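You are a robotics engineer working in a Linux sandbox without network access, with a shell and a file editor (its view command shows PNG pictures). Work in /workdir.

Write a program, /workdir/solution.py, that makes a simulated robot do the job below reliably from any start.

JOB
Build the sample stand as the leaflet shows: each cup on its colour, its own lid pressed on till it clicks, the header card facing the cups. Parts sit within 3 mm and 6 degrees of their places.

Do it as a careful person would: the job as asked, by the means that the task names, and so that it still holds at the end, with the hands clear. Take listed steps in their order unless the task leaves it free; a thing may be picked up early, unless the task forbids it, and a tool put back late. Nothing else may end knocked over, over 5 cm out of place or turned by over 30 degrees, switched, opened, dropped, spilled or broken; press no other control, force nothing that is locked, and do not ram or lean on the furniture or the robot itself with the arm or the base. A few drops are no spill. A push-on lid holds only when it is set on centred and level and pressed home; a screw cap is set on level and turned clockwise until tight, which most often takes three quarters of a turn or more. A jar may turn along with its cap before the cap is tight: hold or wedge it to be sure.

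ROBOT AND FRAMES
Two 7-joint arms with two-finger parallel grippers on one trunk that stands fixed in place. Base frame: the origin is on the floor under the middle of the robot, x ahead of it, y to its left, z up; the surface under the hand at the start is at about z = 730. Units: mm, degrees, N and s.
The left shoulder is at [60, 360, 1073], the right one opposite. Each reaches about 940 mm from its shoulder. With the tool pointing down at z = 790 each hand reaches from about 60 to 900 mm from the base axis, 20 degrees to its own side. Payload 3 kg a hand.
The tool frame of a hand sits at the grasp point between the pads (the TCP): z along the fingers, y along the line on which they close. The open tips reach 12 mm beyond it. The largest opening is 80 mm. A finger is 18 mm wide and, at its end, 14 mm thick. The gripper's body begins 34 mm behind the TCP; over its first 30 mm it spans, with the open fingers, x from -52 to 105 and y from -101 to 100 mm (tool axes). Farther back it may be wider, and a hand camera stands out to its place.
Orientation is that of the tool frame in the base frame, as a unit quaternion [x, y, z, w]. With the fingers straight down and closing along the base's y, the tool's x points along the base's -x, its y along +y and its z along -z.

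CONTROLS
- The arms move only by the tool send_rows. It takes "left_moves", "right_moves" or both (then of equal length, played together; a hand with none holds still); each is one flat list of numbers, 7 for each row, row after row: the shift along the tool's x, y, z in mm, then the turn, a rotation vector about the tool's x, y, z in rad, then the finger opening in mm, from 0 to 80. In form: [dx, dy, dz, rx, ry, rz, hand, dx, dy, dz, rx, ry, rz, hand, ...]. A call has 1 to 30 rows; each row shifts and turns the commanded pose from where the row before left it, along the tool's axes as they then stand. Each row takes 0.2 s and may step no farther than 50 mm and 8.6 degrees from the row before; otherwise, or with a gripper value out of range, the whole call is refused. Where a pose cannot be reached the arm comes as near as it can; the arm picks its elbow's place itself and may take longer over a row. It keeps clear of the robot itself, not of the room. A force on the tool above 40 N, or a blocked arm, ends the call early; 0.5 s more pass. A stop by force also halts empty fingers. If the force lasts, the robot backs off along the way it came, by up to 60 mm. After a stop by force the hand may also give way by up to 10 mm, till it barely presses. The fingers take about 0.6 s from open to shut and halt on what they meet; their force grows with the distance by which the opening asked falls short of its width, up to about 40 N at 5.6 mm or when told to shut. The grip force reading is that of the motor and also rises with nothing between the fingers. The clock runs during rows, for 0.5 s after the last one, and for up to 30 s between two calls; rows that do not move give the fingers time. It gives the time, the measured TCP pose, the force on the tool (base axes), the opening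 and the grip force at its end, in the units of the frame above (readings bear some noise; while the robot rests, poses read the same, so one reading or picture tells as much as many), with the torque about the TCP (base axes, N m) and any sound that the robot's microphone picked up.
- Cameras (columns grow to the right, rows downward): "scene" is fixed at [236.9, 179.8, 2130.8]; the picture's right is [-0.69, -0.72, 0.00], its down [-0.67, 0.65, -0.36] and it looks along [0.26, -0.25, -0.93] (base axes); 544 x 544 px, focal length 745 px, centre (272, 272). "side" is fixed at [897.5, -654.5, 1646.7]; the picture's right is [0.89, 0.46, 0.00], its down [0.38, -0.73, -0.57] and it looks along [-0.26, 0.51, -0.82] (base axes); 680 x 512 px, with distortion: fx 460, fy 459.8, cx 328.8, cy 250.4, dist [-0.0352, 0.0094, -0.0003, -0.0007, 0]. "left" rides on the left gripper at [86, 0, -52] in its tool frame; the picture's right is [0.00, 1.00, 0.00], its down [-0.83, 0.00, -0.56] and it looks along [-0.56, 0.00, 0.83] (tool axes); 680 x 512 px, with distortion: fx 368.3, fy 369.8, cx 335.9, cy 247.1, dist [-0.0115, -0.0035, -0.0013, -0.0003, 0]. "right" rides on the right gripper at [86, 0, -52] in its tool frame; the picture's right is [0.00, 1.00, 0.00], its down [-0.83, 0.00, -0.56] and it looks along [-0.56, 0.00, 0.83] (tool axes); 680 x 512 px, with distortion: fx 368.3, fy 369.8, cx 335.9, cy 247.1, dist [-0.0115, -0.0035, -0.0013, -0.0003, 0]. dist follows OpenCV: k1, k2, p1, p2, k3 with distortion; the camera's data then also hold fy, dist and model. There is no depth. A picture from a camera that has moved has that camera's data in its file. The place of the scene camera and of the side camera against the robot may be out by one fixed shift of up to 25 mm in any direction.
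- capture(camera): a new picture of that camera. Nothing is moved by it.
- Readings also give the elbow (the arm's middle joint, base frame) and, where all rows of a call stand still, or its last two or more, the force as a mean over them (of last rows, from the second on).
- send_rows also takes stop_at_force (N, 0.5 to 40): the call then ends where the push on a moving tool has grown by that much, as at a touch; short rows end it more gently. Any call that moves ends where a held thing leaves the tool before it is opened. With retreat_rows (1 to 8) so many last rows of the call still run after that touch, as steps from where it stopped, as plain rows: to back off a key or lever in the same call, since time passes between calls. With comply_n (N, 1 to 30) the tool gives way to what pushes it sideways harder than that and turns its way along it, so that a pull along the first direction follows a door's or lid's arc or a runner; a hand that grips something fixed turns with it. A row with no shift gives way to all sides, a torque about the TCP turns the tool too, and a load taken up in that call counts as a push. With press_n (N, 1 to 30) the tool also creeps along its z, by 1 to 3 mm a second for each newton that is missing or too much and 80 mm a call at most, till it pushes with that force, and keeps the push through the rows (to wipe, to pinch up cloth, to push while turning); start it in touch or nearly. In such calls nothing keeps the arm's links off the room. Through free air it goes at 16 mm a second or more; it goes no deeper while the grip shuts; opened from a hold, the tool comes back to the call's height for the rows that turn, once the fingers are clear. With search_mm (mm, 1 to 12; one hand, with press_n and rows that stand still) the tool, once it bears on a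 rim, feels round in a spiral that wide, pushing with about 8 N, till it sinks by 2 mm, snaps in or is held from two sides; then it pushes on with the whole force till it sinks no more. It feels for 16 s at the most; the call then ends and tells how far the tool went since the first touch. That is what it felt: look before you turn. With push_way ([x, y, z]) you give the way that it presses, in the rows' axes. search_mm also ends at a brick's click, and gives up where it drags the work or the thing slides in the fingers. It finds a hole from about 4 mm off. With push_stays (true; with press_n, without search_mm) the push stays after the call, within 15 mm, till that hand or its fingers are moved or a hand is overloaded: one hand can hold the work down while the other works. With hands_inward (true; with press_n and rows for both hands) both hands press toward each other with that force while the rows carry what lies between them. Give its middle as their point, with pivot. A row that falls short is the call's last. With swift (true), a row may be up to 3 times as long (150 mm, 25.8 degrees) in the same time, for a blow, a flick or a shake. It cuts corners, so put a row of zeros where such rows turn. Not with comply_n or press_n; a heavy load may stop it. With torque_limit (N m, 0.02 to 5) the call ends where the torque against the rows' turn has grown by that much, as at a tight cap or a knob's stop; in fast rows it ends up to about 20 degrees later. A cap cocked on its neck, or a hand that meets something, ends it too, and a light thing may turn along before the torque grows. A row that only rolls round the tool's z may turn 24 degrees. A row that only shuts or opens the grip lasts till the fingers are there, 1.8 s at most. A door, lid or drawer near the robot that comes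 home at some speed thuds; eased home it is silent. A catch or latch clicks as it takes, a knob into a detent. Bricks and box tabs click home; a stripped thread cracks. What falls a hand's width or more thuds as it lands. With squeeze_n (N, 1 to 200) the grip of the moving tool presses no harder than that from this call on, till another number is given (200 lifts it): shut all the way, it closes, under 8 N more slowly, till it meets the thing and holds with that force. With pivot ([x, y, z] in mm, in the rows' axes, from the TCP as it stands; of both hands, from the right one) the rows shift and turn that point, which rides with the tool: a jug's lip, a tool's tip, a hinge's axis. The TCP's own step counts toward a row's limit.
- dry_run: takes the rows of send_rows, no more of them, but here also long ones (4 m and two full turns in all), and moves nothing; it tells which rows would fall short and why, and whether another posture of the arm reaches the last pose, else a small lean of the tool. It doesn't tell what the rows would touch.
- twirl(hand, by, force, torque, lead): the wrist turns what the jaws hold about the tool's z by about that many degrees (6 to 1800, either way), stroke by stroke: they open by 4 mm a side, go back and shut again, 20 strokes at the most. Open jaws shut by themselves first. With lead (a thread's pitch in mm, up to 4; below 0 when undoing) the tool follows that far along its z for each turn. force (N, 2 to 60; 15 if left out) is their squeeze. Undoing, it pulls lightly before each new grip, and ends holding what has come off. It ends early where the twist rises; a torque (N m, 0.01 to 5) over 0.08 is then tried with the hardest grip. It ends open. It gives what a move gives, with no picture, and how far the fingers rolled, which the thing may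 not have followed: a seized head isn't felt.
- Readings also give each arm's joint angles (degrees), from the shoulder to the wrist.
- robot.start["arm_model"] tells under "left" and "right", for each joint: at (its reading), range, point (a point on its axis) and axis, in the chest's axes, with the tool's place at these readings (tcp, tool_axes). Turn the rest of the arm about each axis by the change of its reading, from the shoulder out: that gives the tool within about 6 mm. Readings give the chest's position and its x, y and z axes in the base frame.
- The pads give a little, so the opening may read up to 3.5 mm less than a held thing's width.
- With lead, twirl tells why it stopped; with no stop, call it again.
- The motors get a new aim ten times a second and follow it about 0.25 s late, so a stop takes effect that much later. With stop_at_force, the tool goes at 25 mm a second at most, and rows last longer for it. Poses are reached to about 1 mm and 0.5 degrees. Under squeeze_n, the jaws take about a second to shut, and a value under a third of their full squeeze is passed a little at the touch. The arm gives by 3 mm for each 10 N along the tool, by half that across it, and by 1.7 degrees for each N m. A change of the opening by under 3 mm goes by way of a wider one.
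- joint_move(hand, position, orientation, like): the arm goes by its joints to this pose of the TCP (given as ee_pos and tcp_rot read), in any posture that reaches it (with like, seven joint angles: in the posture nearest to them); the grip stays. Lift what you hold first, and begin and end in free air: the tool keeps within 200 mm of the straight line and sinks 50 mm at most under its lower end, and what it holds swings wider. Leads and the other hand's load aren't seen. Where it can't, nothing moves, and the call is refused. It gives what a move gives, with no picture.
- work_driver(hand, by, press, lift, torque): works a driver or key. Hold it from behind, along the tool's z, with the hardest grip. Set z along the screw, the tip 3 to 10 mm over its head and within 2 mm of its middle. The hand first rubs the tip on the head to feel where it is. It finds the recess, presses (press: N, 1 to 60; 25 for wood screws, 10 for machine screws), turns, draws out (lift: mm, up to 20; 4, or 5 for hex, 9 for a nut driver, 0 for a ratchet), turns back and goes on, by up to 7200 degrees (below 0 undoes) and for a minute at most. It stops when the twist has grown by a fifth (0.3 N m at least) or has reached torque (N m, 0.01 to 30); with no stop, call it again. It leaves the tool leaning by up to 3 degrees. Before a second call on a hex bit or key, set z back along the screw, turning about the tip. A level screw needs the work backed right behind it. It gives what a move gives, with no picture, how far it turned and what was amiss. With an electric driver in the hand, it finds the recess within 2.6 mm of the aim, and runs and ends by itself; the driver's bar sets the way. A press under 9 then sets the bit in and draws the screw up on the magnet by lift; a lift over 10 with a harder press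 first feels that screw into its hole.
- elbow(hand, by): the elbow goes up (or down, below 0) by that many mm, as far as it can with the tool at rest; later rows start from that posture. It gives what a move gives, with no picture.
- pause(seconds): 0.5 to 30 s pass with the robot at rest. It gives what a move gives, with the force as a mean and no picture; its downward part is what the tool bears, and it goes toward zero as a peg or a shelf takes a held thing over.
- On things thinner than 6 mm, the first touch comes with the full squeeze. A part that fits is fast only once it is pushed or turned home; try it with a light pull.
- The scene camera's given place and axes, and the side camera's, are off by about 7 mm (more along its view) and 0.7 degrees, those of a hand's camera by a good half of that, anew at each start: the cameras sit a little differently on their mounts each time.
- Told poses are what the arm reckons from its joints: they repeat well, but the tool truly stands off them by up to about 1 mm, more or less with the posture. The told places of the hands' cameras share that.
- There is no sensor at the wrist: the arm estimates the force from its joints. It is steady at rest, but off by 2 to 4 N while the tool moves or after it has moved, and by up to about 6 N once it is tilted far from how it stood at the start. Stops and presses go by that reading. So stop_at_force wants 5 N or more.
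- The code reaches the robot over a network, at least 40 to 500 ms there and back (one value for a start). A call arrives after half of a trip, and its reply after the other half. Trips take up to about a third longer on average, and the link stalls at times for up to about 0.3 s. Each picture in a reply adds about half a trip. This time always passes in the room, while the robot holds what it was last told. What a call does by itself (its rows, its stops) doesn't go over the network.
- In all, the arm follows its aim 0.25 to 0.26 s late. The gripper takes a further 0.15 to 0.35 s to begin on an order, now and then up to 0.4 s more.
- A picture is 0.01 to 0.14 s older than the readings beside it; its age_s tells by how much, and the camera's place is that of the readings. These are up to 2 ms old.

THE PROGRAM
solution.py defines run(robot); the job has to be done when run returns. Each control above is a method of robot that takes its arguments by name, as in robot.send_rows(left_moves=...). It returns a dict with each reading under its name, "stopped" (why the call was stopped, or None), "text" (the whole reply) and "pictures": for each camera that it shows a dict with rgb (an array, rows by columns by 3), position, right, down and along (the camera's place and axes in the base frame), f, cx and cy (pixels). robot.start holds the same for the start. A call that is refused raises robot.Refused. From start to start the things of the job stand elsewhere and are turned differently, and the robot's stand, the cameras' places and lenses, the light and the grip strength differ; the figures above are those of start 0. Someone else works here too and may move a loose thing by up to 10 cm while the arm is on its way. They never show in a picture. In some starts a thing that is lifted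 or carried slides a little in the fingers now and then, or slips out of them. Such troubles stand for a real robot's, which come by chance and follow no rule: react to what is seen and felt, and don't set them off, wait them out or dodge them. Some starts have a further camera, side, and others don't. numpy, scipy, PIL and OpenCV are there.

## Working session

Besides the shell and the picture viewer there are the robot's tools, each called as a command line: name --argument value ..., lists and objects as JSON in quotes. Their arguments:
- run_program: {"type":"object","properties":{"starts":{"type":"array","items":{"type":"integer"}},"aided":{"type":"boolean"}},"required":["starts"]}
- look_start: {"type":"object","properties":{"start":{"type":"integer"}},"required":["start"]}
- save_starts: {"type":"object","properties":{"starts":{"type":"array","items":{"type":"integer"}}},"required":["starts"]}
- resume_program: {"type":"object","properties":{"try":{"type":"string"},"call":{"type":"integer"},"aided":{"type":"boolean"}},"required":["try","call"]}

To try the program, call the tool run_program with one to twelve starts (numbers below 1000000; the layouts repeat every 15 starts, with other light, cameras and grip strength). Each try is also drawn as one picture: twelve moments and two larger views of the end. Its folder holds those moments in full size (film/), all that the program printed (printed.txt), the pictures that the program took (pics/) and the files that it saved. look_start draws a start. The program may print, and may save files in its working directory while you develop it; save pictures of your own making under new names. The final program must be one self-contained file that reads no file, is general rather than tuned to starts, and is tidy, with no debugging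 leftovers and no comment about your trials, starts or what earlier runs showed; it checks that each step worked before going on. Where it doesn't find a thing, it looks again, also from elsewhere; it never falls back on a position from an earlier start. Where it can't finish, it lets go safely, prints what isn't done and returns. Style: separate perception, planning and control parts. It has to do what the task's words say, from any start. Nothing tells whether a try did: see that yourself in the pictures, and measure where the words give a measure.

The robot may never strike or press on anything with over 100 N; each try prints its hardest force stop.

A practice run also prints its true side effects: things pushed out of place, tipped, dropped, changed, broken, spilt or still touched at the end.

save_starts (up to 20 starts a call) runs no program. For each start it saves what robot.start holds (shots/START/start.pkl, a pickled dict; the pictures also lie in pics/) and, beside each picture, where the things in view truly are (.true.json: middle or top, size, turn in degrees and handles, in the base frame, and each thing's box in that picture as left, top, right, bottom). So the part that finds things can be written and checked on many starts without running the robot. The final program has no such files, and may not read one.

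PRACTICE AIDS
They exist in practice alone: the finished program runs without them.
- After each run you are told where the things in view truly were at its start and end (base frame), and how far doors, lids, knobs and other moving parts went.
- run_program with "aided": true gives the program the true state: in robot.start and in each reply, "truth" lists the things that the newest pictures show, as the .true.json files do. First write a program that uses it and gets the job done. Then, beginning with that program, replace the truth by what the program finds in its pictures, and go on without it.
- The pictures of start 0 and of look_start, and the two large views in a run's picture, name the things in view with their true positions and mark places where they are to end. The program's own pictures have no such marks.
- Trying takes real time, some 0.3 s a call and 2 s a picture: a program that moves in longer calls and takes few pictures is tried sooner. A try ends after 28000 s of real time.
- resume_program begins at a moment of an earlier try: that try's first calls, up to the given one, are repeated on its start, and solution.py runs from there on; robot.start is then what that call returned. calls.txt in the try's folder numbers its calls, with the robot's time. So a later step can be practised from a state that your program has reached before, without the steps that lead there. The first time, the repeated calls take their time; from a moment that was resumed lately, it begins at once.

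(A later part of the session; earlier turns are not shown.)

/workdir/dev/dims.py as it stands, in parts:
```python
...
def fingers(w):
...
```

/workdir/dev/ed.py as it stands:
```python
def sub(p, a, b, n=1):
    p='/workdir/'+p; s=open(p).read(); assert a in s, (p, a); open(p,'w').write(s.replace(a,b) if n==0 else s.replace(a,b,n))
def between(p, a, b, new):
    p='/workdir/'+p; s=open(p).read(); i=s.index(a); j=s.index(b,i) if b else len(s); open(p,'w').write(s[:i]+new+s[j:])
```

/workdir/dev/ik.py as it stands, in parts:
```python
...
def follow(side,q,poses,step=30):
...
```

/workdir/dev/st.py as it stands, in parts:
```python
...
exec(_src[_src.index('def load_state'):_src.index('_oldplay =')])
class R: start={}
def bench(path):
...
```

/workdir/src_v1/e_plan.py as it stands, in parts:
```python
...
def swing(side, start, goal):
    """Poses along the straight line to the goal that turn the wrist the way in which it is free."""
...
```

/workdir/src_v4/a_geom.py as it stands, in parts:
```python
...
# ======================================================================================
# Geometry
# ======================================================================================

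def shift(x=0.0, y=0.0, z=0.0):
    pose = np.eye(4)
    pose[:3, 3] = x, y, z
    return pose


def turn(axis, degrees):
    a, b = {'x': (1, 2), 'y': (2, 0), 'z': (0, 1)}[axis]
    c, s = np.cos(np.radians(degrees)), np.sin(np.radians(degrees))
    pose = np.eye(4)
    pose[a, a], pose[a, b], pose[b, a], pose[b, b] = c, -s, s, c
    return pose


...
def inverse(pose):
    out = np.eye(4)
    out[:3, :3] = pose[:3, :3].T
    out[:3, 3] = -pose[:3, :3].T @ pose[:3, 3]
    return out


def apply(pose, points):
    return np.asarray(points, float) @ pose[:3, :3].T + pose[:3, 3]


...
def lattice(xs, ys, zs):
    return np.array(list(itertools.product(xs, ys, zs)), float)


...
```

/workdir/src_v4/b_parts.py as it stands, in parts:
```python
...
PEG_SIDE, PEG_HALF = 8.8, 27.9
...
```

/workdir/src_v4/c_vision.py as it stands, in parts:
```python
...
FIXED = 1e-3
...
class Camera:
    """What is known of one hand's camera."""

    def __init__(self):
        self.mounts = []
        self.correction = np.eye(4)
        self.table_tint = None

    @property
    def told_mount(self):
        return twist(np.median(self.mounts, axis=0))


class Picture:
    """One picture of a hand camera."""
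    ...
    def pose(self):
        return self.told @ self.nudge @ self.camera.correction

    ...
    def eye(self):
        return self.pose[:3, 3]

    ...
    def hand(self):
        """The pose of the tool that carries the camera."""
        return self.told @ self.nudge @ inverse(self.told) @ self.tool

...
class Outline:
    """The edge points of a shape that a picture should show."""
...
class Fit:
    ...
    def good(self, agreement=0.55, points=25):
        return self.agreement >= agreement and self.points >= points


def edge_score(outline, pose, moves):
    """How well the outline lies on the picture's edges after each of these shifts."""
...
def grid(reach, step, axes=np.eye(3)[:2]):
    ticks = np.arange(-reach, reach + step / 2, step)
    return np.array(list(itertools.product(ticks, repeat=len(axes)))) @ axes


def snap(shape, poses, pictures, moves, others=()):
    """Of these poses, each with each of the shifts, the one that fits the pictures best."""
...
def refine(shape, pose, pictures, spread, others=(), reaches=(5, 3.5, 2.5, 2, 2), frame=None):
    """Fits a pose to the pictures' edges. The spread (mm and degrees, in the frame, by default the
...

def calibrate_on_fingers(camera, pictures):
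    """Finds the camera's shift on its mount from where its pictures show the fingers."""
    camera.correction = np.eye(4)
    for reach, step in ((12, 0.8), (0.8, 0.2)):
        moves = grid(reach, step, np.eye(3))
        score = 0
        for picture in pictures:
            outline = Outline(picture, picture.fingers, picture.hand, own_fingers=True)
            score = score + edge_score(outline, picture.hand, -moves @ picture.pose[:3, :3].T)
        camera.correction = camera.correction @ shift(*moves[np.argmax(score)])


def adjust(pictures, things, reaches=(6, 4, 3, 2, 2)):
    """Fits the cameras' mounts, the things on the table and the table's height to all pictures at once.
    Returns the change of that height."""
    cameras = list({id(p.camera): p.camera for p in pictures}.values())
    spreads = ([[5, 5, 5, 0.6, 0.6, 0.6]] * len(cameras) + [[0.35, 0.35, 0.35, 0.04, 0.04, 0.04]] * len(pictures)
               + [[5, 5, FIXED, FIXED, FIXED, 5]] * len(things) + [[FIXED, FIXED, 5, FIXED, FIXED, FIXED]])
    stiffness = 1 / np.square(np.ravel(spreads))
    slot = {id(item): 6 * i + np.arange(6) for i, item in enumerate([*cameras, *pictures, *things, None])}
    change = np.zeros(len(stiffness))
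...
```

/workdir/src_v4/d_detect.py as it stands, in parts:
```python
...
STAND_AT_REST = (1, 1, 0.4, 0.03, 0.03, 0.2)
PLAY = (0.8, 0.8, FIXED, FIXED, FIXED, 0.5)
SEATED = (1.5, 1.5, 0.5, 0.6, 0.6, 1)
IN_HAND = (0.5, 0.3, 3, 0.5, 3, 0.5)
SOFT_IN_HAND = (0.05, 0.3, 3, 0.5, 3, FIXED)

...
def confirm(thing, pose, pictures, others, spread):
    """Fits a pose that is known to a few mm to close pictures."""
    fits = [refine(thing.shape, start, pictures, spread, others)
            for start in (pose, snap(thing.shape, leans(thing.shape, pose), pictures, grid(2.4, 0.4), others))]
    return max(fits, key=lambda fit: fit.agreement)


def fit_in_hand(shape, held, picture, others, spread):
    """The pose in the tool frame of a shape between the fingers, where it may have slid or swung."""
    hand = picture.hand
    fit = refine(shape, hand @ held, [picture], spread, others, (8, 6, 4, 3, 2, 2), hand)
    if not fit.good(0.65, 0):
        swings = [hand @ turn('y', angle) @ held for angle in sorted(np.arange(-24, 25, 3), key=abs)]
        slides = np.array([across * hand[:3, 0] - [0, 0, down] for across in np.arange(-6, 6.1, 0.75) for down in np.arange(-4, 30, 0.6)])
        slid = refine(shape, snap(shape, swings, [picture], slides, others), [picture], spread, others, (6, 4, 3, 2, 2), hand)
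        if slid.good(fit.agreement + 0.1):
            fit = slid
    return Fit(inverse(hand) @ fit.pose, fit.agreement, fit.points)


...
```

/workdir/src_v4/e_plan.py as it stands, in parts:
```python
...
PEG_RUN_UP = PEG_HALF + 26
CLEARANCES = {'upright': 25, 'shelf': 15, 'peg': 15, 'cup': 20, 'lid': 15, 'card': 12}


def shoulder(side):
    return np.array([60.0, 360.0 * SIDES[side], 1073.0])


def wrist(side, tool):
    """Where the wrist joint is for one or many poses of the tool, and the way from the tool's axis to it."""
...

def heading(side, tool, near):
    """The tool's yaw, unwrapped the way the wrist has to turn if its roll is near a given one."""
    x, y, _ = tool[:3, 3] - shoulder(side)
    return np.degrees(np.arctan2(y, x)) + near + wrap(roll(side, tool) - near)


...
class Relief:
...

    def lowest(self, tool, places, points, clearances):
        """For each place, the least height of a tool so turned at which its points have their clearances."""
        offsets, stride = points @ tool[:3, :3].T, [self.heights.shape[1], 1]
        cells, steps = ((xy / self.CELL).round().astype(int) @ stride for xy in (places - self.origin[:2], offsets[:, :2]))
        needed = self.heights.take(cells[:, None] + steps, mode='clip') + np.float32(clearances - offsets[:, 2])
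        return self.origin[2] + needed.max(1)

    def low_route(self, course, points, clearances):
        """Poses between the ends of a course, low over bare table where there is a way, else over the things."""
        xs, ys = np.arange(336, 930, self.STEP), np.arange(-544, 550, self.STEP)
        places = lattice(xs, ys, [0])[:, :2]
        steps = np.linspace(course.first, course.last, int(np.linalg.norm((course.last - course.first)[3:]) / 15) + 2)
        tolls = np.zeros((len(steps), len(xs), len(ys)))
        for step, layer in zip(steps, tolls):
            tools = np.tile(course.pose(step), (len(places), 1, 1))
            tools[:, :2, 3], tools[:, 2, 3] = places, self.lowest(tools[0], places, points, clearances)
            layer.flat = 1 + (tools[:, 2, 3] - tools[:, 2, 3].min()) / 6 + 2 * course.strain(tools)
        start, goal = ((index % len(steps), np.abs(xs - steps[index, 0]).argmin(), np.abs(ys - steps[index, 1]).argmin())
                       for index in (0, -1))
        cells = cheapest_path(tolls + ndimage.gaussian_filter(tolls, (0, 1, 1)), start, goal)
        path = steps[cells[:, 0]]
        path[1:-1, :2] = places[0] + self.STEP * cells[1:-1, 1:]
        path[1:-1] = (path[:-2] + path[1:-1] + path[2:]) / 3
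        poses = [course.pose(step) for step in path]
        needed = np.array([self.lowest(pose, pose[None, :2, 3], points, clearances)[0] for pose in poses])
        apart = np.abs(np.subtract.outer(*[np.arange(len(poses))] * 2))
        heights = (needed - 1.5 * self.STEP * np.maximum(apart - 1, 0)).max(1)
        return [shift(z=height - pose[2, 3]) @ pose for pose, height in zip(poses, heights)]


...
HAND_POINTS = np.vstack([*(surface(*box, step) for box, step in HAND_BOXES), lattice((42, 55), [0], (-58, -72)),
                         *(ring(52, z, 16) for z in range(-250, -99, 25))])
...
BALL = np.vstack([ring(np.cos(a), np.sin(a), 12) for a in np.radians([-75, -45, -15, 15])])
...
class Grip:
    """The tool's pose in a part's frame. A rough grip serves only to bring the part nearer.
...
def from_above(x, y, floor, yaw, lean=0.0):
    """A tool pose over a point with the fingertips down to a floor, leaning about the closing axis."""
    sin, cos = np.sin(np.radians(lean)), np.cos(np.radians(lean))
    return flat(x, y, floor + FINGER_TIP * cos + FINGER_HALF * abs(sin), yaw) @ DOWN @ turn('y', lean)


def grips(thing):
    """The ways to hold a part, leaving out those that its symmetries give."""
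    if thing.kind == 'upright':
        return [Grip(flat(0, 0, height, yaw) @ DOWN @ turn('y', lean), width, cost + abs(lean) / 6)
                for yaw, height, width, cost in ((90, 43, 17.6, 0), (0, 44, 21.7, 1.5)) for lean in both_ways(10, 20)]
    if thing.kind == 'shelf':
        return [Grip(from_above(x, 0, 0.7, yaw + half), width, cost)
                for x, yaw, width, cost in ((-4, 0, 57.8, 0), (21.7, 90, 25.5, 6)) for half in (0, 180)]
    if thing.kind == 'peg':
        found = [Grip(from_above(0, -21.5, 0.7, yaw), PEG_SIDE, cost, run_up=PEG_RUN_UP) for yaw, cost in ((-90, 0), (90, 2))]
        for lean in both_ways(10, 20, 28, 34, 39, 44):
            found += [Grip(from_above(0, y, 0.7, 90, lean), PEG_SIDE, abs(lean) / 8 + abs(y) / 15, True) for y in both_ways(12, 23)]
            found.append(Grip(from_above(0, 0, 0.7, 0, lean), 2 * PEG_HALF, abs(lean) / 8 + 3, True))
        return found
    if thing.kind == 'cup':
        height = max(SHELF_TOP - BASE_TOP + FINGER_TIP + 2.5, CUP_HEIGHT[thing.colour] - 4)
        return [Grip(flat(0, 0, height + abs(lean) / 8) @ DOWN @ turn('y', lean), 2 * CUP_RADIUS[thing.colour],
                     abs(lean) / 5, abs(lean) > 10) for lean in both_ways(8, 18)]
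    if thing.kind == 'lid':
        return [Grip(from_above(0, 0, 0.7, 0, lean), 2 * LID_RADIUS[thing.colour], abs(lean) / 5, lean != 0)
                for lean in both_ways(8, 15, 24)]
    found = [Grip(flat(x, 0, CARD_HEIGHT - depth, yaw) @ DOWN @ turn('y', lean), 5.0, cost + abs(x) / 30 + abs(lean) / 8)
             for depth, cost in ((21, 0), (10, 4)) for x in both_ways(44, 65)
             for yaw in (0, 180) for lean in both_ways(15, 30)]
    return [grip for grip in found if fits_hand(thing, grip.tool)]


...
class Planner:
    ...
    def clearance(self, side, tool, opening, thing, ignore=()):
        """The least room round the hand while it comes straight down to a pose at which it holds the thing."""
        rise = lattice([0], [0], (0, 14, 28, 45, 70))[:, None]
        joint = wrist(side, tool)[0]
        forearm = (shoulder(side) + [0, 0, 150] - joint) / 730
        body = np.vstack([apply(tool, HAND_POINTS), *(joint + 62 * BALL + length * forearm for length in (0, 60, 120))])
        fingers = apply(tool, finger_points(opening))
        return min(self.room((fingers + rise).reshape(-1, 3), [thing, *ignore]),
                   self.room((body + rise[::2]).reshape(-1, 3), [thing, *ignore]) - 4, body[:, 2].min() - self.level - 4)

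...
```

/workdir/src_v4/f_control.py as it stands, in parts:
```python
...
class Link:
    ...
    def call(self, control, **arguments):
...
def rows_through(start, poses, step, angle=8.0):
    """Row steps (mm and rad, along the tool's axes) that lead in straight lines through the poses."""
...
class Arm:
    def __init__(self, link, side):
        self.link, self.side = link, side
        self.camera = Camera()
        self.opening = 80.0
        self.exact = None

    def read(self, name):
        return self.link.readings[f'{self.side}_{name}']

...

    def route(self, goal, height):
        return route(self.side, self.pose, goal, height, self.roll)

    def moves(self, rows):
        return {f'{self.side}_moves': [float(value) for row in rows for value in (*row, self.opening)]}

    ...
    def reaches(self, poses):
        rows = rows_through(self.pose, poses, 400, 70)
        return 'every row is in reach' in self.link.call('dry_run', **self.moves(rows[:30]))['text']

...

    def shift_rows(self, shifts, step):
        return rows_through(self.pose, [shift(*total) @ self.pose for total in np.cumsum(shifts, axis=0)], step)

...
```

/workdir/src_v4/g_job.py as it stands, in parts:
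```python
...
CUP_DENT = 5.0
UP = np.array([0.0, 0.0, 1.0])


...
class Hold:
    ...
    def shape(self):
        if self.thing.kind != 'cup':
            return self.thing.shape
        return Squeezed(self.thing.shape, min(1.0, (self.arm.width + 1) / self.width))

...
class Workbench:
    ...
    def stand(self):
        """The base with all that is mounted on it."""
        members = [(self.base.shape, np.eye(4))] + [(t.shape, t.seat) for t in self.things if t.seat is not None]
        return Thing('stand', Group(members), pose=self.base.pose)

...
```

```bash
cd /workdir; cat runs/0[23]*/log.txt | grep -o "heard: [a-z ,]*" | sort | uniq -c; cat runs/0[23]*/log.txt | grep -o "leant on[a-z ,]*\|left the tool[a-z ,;]*" | sort | uniq -c
cd dev; python3 - <<'EOF'
from ed import *
# calibration
between('src/c_vision.py','def calibrate_on_fingers','def adjust','''def calibrate_on_fingers(camera, pictures):
    """Finds the camera's shift on its mount from where its pictures show the fingers."""
    def best_near(place, moves):
        camera.correction = shift(*place)
        scores = sum(edge_score(Outline(p, p.fingers, p.hand, own_fingers=True), p.hand, -moves @ p.pose[:3, :3].T)
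                     for p in pictures)
        return scores.max(), place + moves[scores.argmax()]

    rough = [best_near(np.array([0, 0, depth]), grid(17, 0.6)) for depth in np.arange(-26.0, 26.1)]
    place = max(rough, key=lambda entry: entry[0])[1]
    camera.correction = shift(*best_near(place, grid(1.0, 0.2, np.eye(3)))[1])


''')
sub('src/d_detect.py',"SOFT_IN_HAND = (0.05, 0.3, 3, 0.5, 3, FIXED)","SOFT_IN_HAND = (0.05, 0.3, 3, 0.5, 0.5, FIXED)")
sub('src/d_detect.py',"PLAY = (0.8, 0.8, FIXED, FIXED, FIXED, 0.5)\n","PLAY = (0.8, 0.8, FIXED, FIXED, FIXED, 0.3)\nSIDE_PLAY = (0.8, FIXED, FIXED, FIXED, FIXED, FIXED)\n")
sub('src/d_detect.py',"""        swings = [hand @ turn('y', angle) @ held for angle in sorted(np.arange(-24, 25, 3), key=abs)]
        slides = np.array([across * hand[:3, 0] - [0, 0, down] for across in np.arange(-6, 6.1, 0.75) for down in np.arange(-4, 30, 0.6)])
""","""        swings = [hand @ turn('y', spread[4] * step) @ held for step in sorted(range(-8, 9), key=abs)]
        slides = lattice(spread[0] * np.arange(-12, 12.1, 1.5), np.arange(-4, 30, 0.6), [0]) @ [hand[:3, 0], -UP, UP]
""")
sub('src/d_detect.py','''def fit_in_hand(''','''def follow(stand, picture, others):
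    """Fits the stand to a close picture. A push at one end may have shifted and turned it."""
    fit = confirm(stand, stand.pose, [picture], others, STAND_AT_REST)
    if not fit.good(0.85):
        pivot = shift(*picture.hand[:3, 3])
        turns = [pivot @ turn('z', yaw) @ inverse(pivot) @ stand.pose for yaw in np.arange(-4, 4.1, 0.5)]
        start = snap(stand.shape, turns, [picture], grid(12, 0.75), others)
        pushed = refine(stand.shape, start, [picture], STAND_AT_REST, others)
        if pushed.good(fit.agreement + 0.05):
            fit = pushed
    return fit


def fit_in_hand(''')
sub('src/a_geom.py','''# Geometry
# ======================================================================================

''','''# Geometry
# ======================================================================================

UP = np.array([0.0, 0.0, 1.0])


''')
sub('src/g_job.py',"UP = np.array([0.0, 0.0, 1.0])\n","")
# planning
sub('src/e_plan.py','''def heading(''','''def arm_points(side, tool):
    """Points on the wrist and the near end of the forearm."""
    joint = wrist(side, tool)[0]
    forearm = (shoulder(side) + [0, 0, 150] - joint) / 730
    return np.vstack([joint + 62 * BALL + length * forearm for length in (0, 60, 120)])


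def heading(''')
sub('src/e_plan.py','''        joint = wrist(side, tool)[0]
        forearm = (shoulder(side) + [0, 0, 150] - joint) / 730
        body = np.vstack([apply(tool, HAND_POINTS), *(joint + 62 * BALL + length * forearm for length in (0, 60, 120))])
''','''        body = np.vstack([apply(tool, HAND_POINTS), arm_points(side, tool)])
''')
between('src/e_plan.py','    def lowest(','        cells, steps =','''    def lowest(self, side, tool, places, points, clearances):
        """For each place, the least height of a tool so turned at which its points have their clearances,
        and the arm its own."""
        arm = arm_points(side, tool)[::3] - tool[:3, 3]
        offsets, stride = np.r_[points @ tool[:3, :3].T, arm], [self.heights.shape[1], 1]
        clearances = np.r_[clearances, np.full(len(arm), ARM_CLEARANCE)]
''')
sub('src/e_plan.py',"            tools[:, :2, 3], tools[:, 2, 3] = places, self.lowest(tools[0], places, points, clearances)\n","            tools[:, :2, 3], tools[:, 2, 3] = places, self.lowest(course.side, tools[0], places, points, clearances)\n")
sub('src/e_plan.py',"self.lowest(pose, pose[None","self.lowest(course.side, pose, pose[None")
sub('src/e_plan.py',"'card': 12}\n","'card': 12}\nARM_CLEARANCE = 50.0\n")
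sub('src/e_plan.py',"Grip(from_above(x, 0, 0.7, yaw + half)","Grip(from_above(x, 0, 1.7, yaw + half)")
sub('src/e_plan.py',"[Grip(from_above(0, -21.5, 0.7, yaw), PEG_SIDE, cost, run_up=PEG_RUN_UP) for yaw, cost in ((-90, 0), (90, 2))]","[Grip(from_above(0, -23, 1.7, -90), PEG_SIDE, run_up=PEG_RUN_UP)]")
sub('src/e_plan.py',"from_above(0, y, 0.7, 90, lean)","from_above(0, y, 1.7, 90, lean)")
sub('src/e_plan.py',"from_above(0, 0, 0.7, 0, lean), 2 * PEG_HALF","from_above(0, 0, 1.7, 0, lean), 2 * PEG_HALF")
sub('src/e_plan.py',"from_above(0, 0, 0.7, 0, lean), 2 * LID","from_above(0, 0, 1.3, 0, lean), 2 * LID")
# control
sub('src/f_control.py',"        self.exact = None\n\n    def read","        self.exact = None\n        self.first_posture = list(self.read('joint angles'))\n\n    def read")
sub('src/f_control.py','''    def route(self''','''    @property
    def twisted(self):
        """Whether upper arm or forearm have wound themselves far round, toward the ends of their joints."""
        return np.abs(self.read('joint angles')[:5:2]).max() > 105

    def route(self''')
sub('src/f_control.py','''        rows = rows_through(self.pose, poses, 400, 70)
''','''        rows = rows_through(self.pose, poses[::-1 - len(poses) // 24][::-1], 400, 70)
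''')
sub('src/f_control.py','''    def shift_rows(''','''    def swing(self, goal):
        """Goes by the joints to a pose, in a posture like the first one."""
        self.exact = None
        self.link.call('joint_move', hand=self.side, position=goal[:3, 3].tolist(),
                       orientation=Rotation.from_matrix(goal[:3, :3]).as_quat().tolist(), like=self.first_posture)

    def shift_rows(''')
EOF
sed -i "s/class R: start={}/class R: start={s+'_joint angles':[0]*7 for s in SIDES}/" st.py; grep -n "card\b" ../runs/030_start15/log.txt | tail -12 | cut -c1-150
```

```text
      1 heard: pop 
     28 heard: snap
      4 heard: snap 
      1 heard: thud, thud
      1 leant on something, up to 
     21 left the tool; the commanded pose is now the measured one
94:[c150 p50 440s]   find card 1.68 (array([ 933.7, -377.3,  736.4]), np.float64(-103.3))
223:[c308 p97 971s]   find card 1.96 (array([ 932.2, -377. ,  736.5]), np.float64(-103.2))
412:[c469 p138 1464s] TAKE card right cost 9.1 at [ 932. -377.  830.] lean 32 roll 28 w 5.0 30  TIP
413:[c471 p139 1471s]   see card agree 0.84/233 moved [-0.06  0.37 -0.2  -0.04 -0.   -0.14]
417:[c478 p140 1488s]   hand card agree 0.69/237 moved [ 0.3   0.07  4.24  0.04  0.33 -0.08]
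419:[c478 p140 1488s]   lifted card 4.6 21.9
420:[c480 p141 1498s]   hand card agree 0.68/242 moved [ 0.3  -0.07  0.44  0.02 -0.29  0.04]
422:[c482 p142 1506s]   hand card agree 0.77/242 moved [ 0.02  0.02  0.08 -0.01 -0.05 -0.01]
428:[c486 p143 1518s]   hand card agree 0.84/179 moved [ 0.09  0.12 -0.85 -0.14  0.12  0.08]
431:[c486 p143 1518s]   misfit card 1.34 [ 0.11 -0.65 -0.82  0.05 -0.15  0.03]
432:[c490 p144 1531s]   see card agree 0.84/263 moved [ 0.68  0.12  0.08 -0.04 -0.45  0.13]
433:[c490 p144 1531s]   misfit card 1.96 [ 0.79 -0.54 -0.74  0.   -0.6   0.16]
```

```bash
cd /workdir; wc -l src/*.py; cat src/g_job.py
```

```text
   268 src/a_geom.py
   204 src/b_parts.py
   344 src/c_vision.py
   231 src/d_detect.py
   483 src/e_plan.py
   174 src/f_control.py
   399 src/g_job.py
   143 src/h_steps.py
  2246 total


# ======================================================================================
# The job: keeping track of the parts, and taking and setting them down
# ======================================================================================

TABLE, TRAVEL_HEIGHT = 730.0, 215.0
PARKING = (400, 520, 1020, 0)
SURVEY = ((400, 400, 1000, 0), (400, 110, 1000, 0), (650, 110, 1000, 0), (650, 400, 1000, 0),
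          (810, 430, 1040, -90), (560, 300, 960, -90), (660, 170, 980, -165))
SECOND_LOOK = ((420, 300, 960, -165), (560, 420, 960, -165), (720, 300, 1000, 0), (520, 250, 960, 45), (720, 150, 1000, -90))
SQUEEZES = {'upright': 30, 'shelf': 200, 'peg': 20, 'cup': 1, 'lid': 20, 'card': 30}
CUP_DENT = 5.0


def mirrored(side, x, y, z, yaw):
    """A pose of the left hand, pointing down, or its mirror image for the right one."""
    return flat(x, SIDES[side] * y, z, SIDES[side] * yaw) @ DOWN


def raised(pose, height):
    return shift(z=height) @ pose


def misfit(thing, pose, goal):
    """How far any point of a part is from where it would be at the goal."""
    if not thing.shape.period:
        goal = goal @ turn('z', yaw_of(inverse(goal) @ pose))
    corners = thing.shape.corners()
    return np.linalg.norm(apply(pose, corners) - apply(goal, corners), axis=1).max()


@dataclass
class Hold:
    """A part between an arm's fingers: the grip as it is by now, and the shift that frees the part from
    the opening into which it is going."""
    arm: Arm
    thing: Thing
    grip: Grip
    way_out: np.ndarray = None

    @property
    def held(self):
        """The part's pose in the tool frame."""
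        return inverse(self.grip.tool)

    @property
    def width(self):
        return self.grip.width

    @property
    def pose(self):
        return self.arm.pose @ self.held

    @property
    def shape(self):
        if self.thing.kind != 'cup':
            return self.thing.shape
        return Squeezed(self.thing.shape, min(1.0, (self.arm.width + 1) / self.width))

    @property
    def filled(self):
        """Whether the fingers stand as far apart as the part asks."""
        return 0.75 * self.width - 1.5 < self.arm.width < self.width + 2

    def tool_for(self, pose):
        return pose @ self.grip.tool


class Workbench:
    """What is where, and the looking and moving that all steps share."""

    def __init__(self, robot):
        self.link = Link(robot)
        self.arms = {side: Arm(self.link, side) for side in SIDES}
        self.base, self.shelf = Thing('base', base_shape()), Thing('shelf', shelf_shape())
        self.card, self.holder = Thing('card', card_shape()), Thing('holder', holder_shape())
        self.uprights = [Thing('upright', upright_shape()) for _ in range(2)]
        self.pegs = [Thing('peg', peg_shape()) for _ in range(2)]
        self.cups = [Thing('cup', cup_shape(colour), colour) for colour in COLOURS]
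        self.lids = [Thing('lid', lid_shape(colour), colour) for colour in COLOURS]
        self.parts = [self.base, self.shelf, self.card, *self.cups, *self.uprights, *self.lids, *self.pegs]
        self.things = [*self.parts, self.holder]
        self.level, self.planner, self.hold = TABLE, None, None
        self.card_home, self.dragged = None, False
        self.failed_picks, self.focus = [], None

    # ---- seeing ----

    def free_arms(self):
        return [arm for arm in self.arms.values() if self.hold is None or arm is not self.hold.arm]

    def tour(self, views):
        """Pictures of the table from the free hands."""
        pictures = []
        for arm in self.free_arms():
            own, arm.opening = [], 80.0
            for view in views:
                self.travel(arm, mirrored(arm.side, *view))
                own.append(arm.look())
            if arm.camera.table_tint is None:
                calibrate_on_fingers(arm.camera, own[:3])
                learn_table_tint(arm.camera, own, self.level)
            pictures += own
        return pictures

    def look_round(self, point):
        """Close pictures of a place from several sides."""
        pictures = []
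        for side, tool in self.planner.viewpoints(point, [arm.side for arm in self.free_arms()]):
            self.arms[side].opening = 80.0
            self.travel(self.arms[side], tool)
            pictures.append(self.arms[side].look())
        return pictures

    def survey(self):
        """Finds the stand and all loose parts anew, and maps what else stands about."""
        close = [] if self.focus is None else self.look_round(self.focus)
        for thing in self.loose():
            thing.pose = None
        pictures = close
        for views in (SURVEY, SECOND_LOOK):
            pictures += self.tour(views)
            self.find_stand(pictures)
            for thing in self.loose():
                if thing.pose is None:
                    self.find_on_table(thing, pictures)
            if all(thing.pose is not None for thing in [self.base, *self.loose()]):
                break
        if self.base.pose is None:
            raise Trouble('the base is not to be seen')
        for thing in self.parts:
            if thing.seat is not None and not self.see(thing, pictures, SEATED).good(0.45):
                self.find_on_table(thing, pictures)
        if self.planner is None:
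            self.level += adjust(pictures, [thing for thing in self.things if thing.pose is not None])
        self.planner = Planner(self.things, Surroundings(pictures, self.things, self.level), self.level, self.failed_picks)

    def loose(self):
        held = self.hold and self.hold.thing
        return [thing for thing in self.parts if thing.seat is None and thing not in (self.base, held)]

    def find_stand(self, pictures):
        stand = self.stand()
        backing, stand.pose = find(stand, pictures, [], self.level)
        if backing > 0.3:
            if self.planner is None:
                self.level += adjust(pictures, [stand], (10, 8, 6, 4, 3, 2))
            self.move_stand(stand.pose)

    def find_on_table(self, thing, pictures):
        last, thing.pose = thing.pose, None
        backing, pose = find(thing, pictures, self.parts if thing is self.card else self.things, self.level)
        if backing > (0.3 if thing.seat is None else 1.0):
            thing.pose, thing.seat = pose, None
            if thing is self.card:
                self.stand_card(pose)
        else:
            thing.pose = last

    def stand_card(self, pose):
        """Notes where the card stands in its holder, and the holder's first place."""
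        self.card.pose, self.holder.pose = pose, flat(*pose[:2, 3], self.level, yaw_of(pose))
        if self.card_home is None:
            self.card_home = pose

    def stand(self):
        """The base with all that is mounted on it."""
        members = [(self.base.shape, np.eye(4))] + [(t.shape, t.seat) for t in self.things if t.seat is not None]
        return Thing('stand', Group(members), pose=self.base.pose)

    def move_stand(self, pose):
        self.base.pose = pose
        for thing in self.things:
            if thing.seat is not None:
                thing.pose = pose @ thing.seat

    def see(self, thing, pictures, spread):
        """Fits a part that is not in the hand to pictures."""
        others = [] if thing.kind == 'stand' else known(self.things, thing)
        if self.hold is not None:
            others.append((self.hold.shape, pictures[0].hand @ self.hold.held))
        return confirm(thing, thing.pose, pictures, others, spread)

    def see_stand(self, picture):
        fit = self.see(self.stand(), [picture], STAND_AT_REST)
        if not fit.good(0.4):
            raise Trouble('the stand is not where it was')
        self.move_stand(fit.pose)

    def see_hold(self, roughly=False):
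        """Measures how the part sits in the fingers. Where it is hidden or that need not be known,
        their opening is proof enough."""
        hold, picture = self.hold, self.hold.arm.look()
        others = blockers(picture, hold.thing.shape, hold.pose, self.things)
        fit = fit_in_hand(hold.shape, hold.held, picture, others, SOFT_IN_HAND if hold.thing.kind == 'cup' else IN_HAND)
        if not hold.filled or not (fit.good(0.4) or fit.points < 25 or roughly):
            raise Trouble(f'the {hold.thing} is not in the fingers as it was taken')
        if fit.good(0.4):
            hold.grip = replace(hold.grip, tool=inverse(fit.pose))
        return picture

    # ---- moving ----

    def make_way(self, arm):
        for other in self.arms.values():
            if other is not arm:
                self.park(other)

    def choose(self, plans):
        """The cheapest plan that the robot's own reckoning agrees with."""
        height = self.level + TRAVEL_HEIGHT
        for plan in plans[:6]:
            arm, tool = self.arms[plan.pick.side], plan.pick.tool
            self.make_way(arm)
            if arm.reaches(arm.route(tool, height) + route(arm.side, tool, plan.target @ plan.pick.grip.tool, height)):
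                return plan
        return plans[0]

    def travel(self, arm, goal, above=0.0):
        """Takes an empty hand over all things to a pose or to so far above it."""
        self.make_way(arm)
        end = raised(goal, above)
        arm.move(*arm.route(goal, max(end[2, 3], self.level + TRAVEL_HEIGHT))[:-1], end)

    def carry(self, pose):
        """Brings the held part to a pose, looking at it on the way. Returns the last picture."""
        hold, arm = self.hold, self.hold.arm
        self.make_way(arm)
        for _ in range(6):
            goal = hold.tool_for(pose)
            path = [goal]
            if np.linalg.norm((goal - arm.pose)[:2, 3]) > 15 or gap(goal, arm.pose)[1] > 10:
                path = self.planner.carrying_route(arm.side, arm.pose, arm.roll, goal, hold.thing, hold.held) + path
            near = len(path) < 17
            try:
                arm.move(*(path if near else path[:-9]), step=30)
            except Slip:
                near = False
                arm.still(4)
            picture = self.see_hold(hold.grip.rough and hold.thing.kind == 'peg')
            if near:
                return picture
        raise Trouble(f'the {hold.thing} does not get to its place')

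    def park(self, arm):
        goal = mirrored(arm.side, *PARKING)
        if gap(arm.pose, goal)[0] > 30:
            arm.move(*arm.route(goal, self.level + TRAVEL_HEIGHT))

    def take(self, thing, pick):
        """Looks at the part from near by, brings the fingers round it and shuts them."""
        arm = self.arms[pick.side]
        arm.opening, self.focus = pick.opening, thing.middle
        self.travel(arm, pick.tool, 65)
        fit = self.see(thing, [arm.look()], STANDING)
        if not fit.good():
            raise Trouble(f'the {thing} is not where it was')
        correction = fit.pose @ inverse(thing.pose)
        tool, thing.pose = correction @ pick.tool, fit.pose
        clear = apply(thing.pose, thing.shape.corners())[:, 2].max() - tool[2, 3] + FINGER_TIP + 8
        arm.move(raised(tool, clear + 12), step=20)
        arm.settle(raised(tool, clear), 6 * UP, tolerance=0.8, tries=2)
        if arm.feel(UP * (tool - arm.pose)[2, 3], 7) > 2.5:
            self.failed_picks.append(pick.tool)
            raise Trouble(f'the fingers met something on the way to the {thing}')
        if pick.second is not None:
            arm.move(correction @ pick.second, step=3)
        arm.shut(SQUEEZES[thing.kind], pick.grip.width - CUP_DENT if thing.kind == 'cup' else 0.0)
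        x, _, z = (inverse(tool) @ arm.pose)[:3, 3] * (pick.second is None)
        hold = Hold(arm, thing, replace(pick.grip, tool=pick.grip.tool @ shift(x, 0, z)))
        if not hold.filled:
            self.failed_picks.append(pick.tool)
            raise Trouble(f'the fingers missed the {thing}')
        self.hold, thing.pose, thing.seat = hold, None, None

    def lift(self):
        hold = self.hold
        with suppress(Slip):
            hold.arm.slide(25 * hold.pose[:3, 2] if hold.thing is self.card else 15 * UP, step=8)
        self.see_hold(hold.grip.rough and hold.thing.kind == 'peg')

    def let_go(self):
        hold, self.hold = self.hold, None
        hold.thing.pose = hold.pose
        hold.arm.open(hold.width + 8)
        hold.arm.slide(20 * UP, step=8)
        hold.arm.slide(40 * UP)

    def lag(self, goal, way):
        """How far the held part still is from a pose, along a direction."""
        return (goal - self.hold.pose)[:3, 3] @ way

    def line_up(self, goal, way, depth, point=(0, 0, 0), tolerance=0.35):
        """Brings a point of the held part in front of an opening that begins so far before the goal."""
        hold = self.hold
        hold.arm.settle(shift(*-(depth + 3) * way) @ hold.tool_for(goal), -6 * way, apply(hold.held, point), tolerance)
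        hold.way_out = -(depth + 6) * way

    def plug_in(self, goal, depth):
        """Pushes the held part down into an opening, and feels round for it where it bears on the rim."""
        self.line_up(goal, -UP, depth)
        if self.hold.arm.feel((self.lag(goal, -UP) + 2) * -UP) > 3.5:
            for _ in range(2):
                if self.lag(goal, -UP) > 1.5:
                    self.hold.arm.press(-UP, 9, search_mm=3)

    def back_out(self):
        way_out, self.hold.way_out = self.hold.way_out, None
        if way_out is not None:
            self.hold.arm.slide(way_out, step=6, comply_n=4)

    def set_down(self, pose):
        hold = self.hold
        self.carry(raised(pose, 25))
        if hold.thing is self.card:
            self.plug_in(pose, HOLDER_TOP - CARD_SEAT)
        else:
            hold.arm.feel((self.lag(pose, -UP) - 0.5) * -UP, 5)
        self.let_go()
        hold.thing.pose = flat(*hold.thing.pose[:2, 3], pose[2, 3], yaw_of(hold.thing.pose))

    def relay(self, plan):
        self.take(plan.thing, plan.pick)
        self.lift()
        self.set_down(plan.target)
        if plan.pick.grip.rough:
            self.find_on_table(plan.thing, self.look_round(plan.thing.middle))

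    def drag(self, plan):
        """Drags the card along in its holder."""
        for obstacle in plan.obstacles:
            plans = self.planner.asides(obstacle, [self.card.pose, *plan.path])
            if not plans:
                raise Trouble(f'the {obstacle} is in the way of the card')
            self.relay(self.choose(plans))
        self.take(self.card, plan.pick)
        self.see_hold()
        hold, self.dragged = self.hold, True
        hold.arm.move(*(raised(hold.tool_for(pose), 2.5) for pose in [hold.pose, *plan.path]), step=8)
        hold.arm.slide(-2 * UP)
        self.let_go()
        self.stand_card(flat(*self.card.pose[:2, 3], self.level + CARD_SEAT, yaw_of(self.card.pose)))

    def fetch(self, thing, seats, ignore=()):
        """Takes the part so that it can go to one of the seats. Returns that seat."""
        targets = [(self.base.pose @ seat @ symmetry, 0) for seat in seats for symmetry in symmetries(thing)]
        for _ in range(6):
            if self.hold is not None:
                if places := self.planner.placings(self.hold.arm.side, self.hold.grip, thing, targets, ignore):
                    return inverse(self.base.pose) @ places[0][1]
                self.put_away()
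            if thing.pose is None:
                raise Trouble(f'the {thing} is not to be seen')
            if plans := self.planner.plans(thing, targets, ignore):
                self.take(thing, self.choose(plans).pick)
                self.lift()
                continue
            movable = [t for t in self.loose() if t.pose is not None and t not in (thing, self.card, self.shelf)]
            if plans := (self.planner.relays(thing, targets, ignore)
                         or self.planner.unblockings(thing, targets, ignore, movable)):
                self.relay(self.choose(plans))
            elif self.card.pose is not None and (plans := self.planner.clearings(thing, self.card, self.holder)):
                self.drag(self.choose(plans))
            else:
                break
        raise Trouble(f'no hand can take the {thing} to its place')

    def still_held(self):
        """Whether the part is still between the fingers. The grip for a cup stays open without it."""
        hold = self.hold
        hold.arm.still(4)
        if hold.filled and hold.thing.kind == 'cup':
            return fit_in_hand(hold.shape, hold.held, hold.arm.look(), (), SOFT_IN_HAND).good(0.35)
        return hold.filled

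    def put_away(self):
        """Sets the held part down on a free spot, or the card in its holder. Keeps it if the hand can't."""
        hold = self.hold
        if hold.thing is self.card:
            targets = [(raised(self.holder.pose, CARD_SEAT), 0)]
        else:
            targets = [(spot @ symmetry, gap(spot, hold.pose)[0] / 100)
                       for spot in self.planner.free_spots(hold.thing)[:8] for symmetry in symmetries(hold.thing)]
        if places := self.planner.placings(hold.arm.side, replace(hold.grip, run_up=0.0), hold.thing, targets):
            self.set_down(places[0][1])

    def free_hands(self):
        """Puts away what a hand still holds, and takes both hands off."""
        if self.hold is not None:
            self.focus = apply(self.hold.pose, self.hold.thing.centre)
            if self.still_held():
                self.back_out()
                self.put_away()
            else:
                self.hold = None
        for arm in self.free_arms():
            arm.open(max(arm.opening, arm.width + 10))
            self.park(arm)
```

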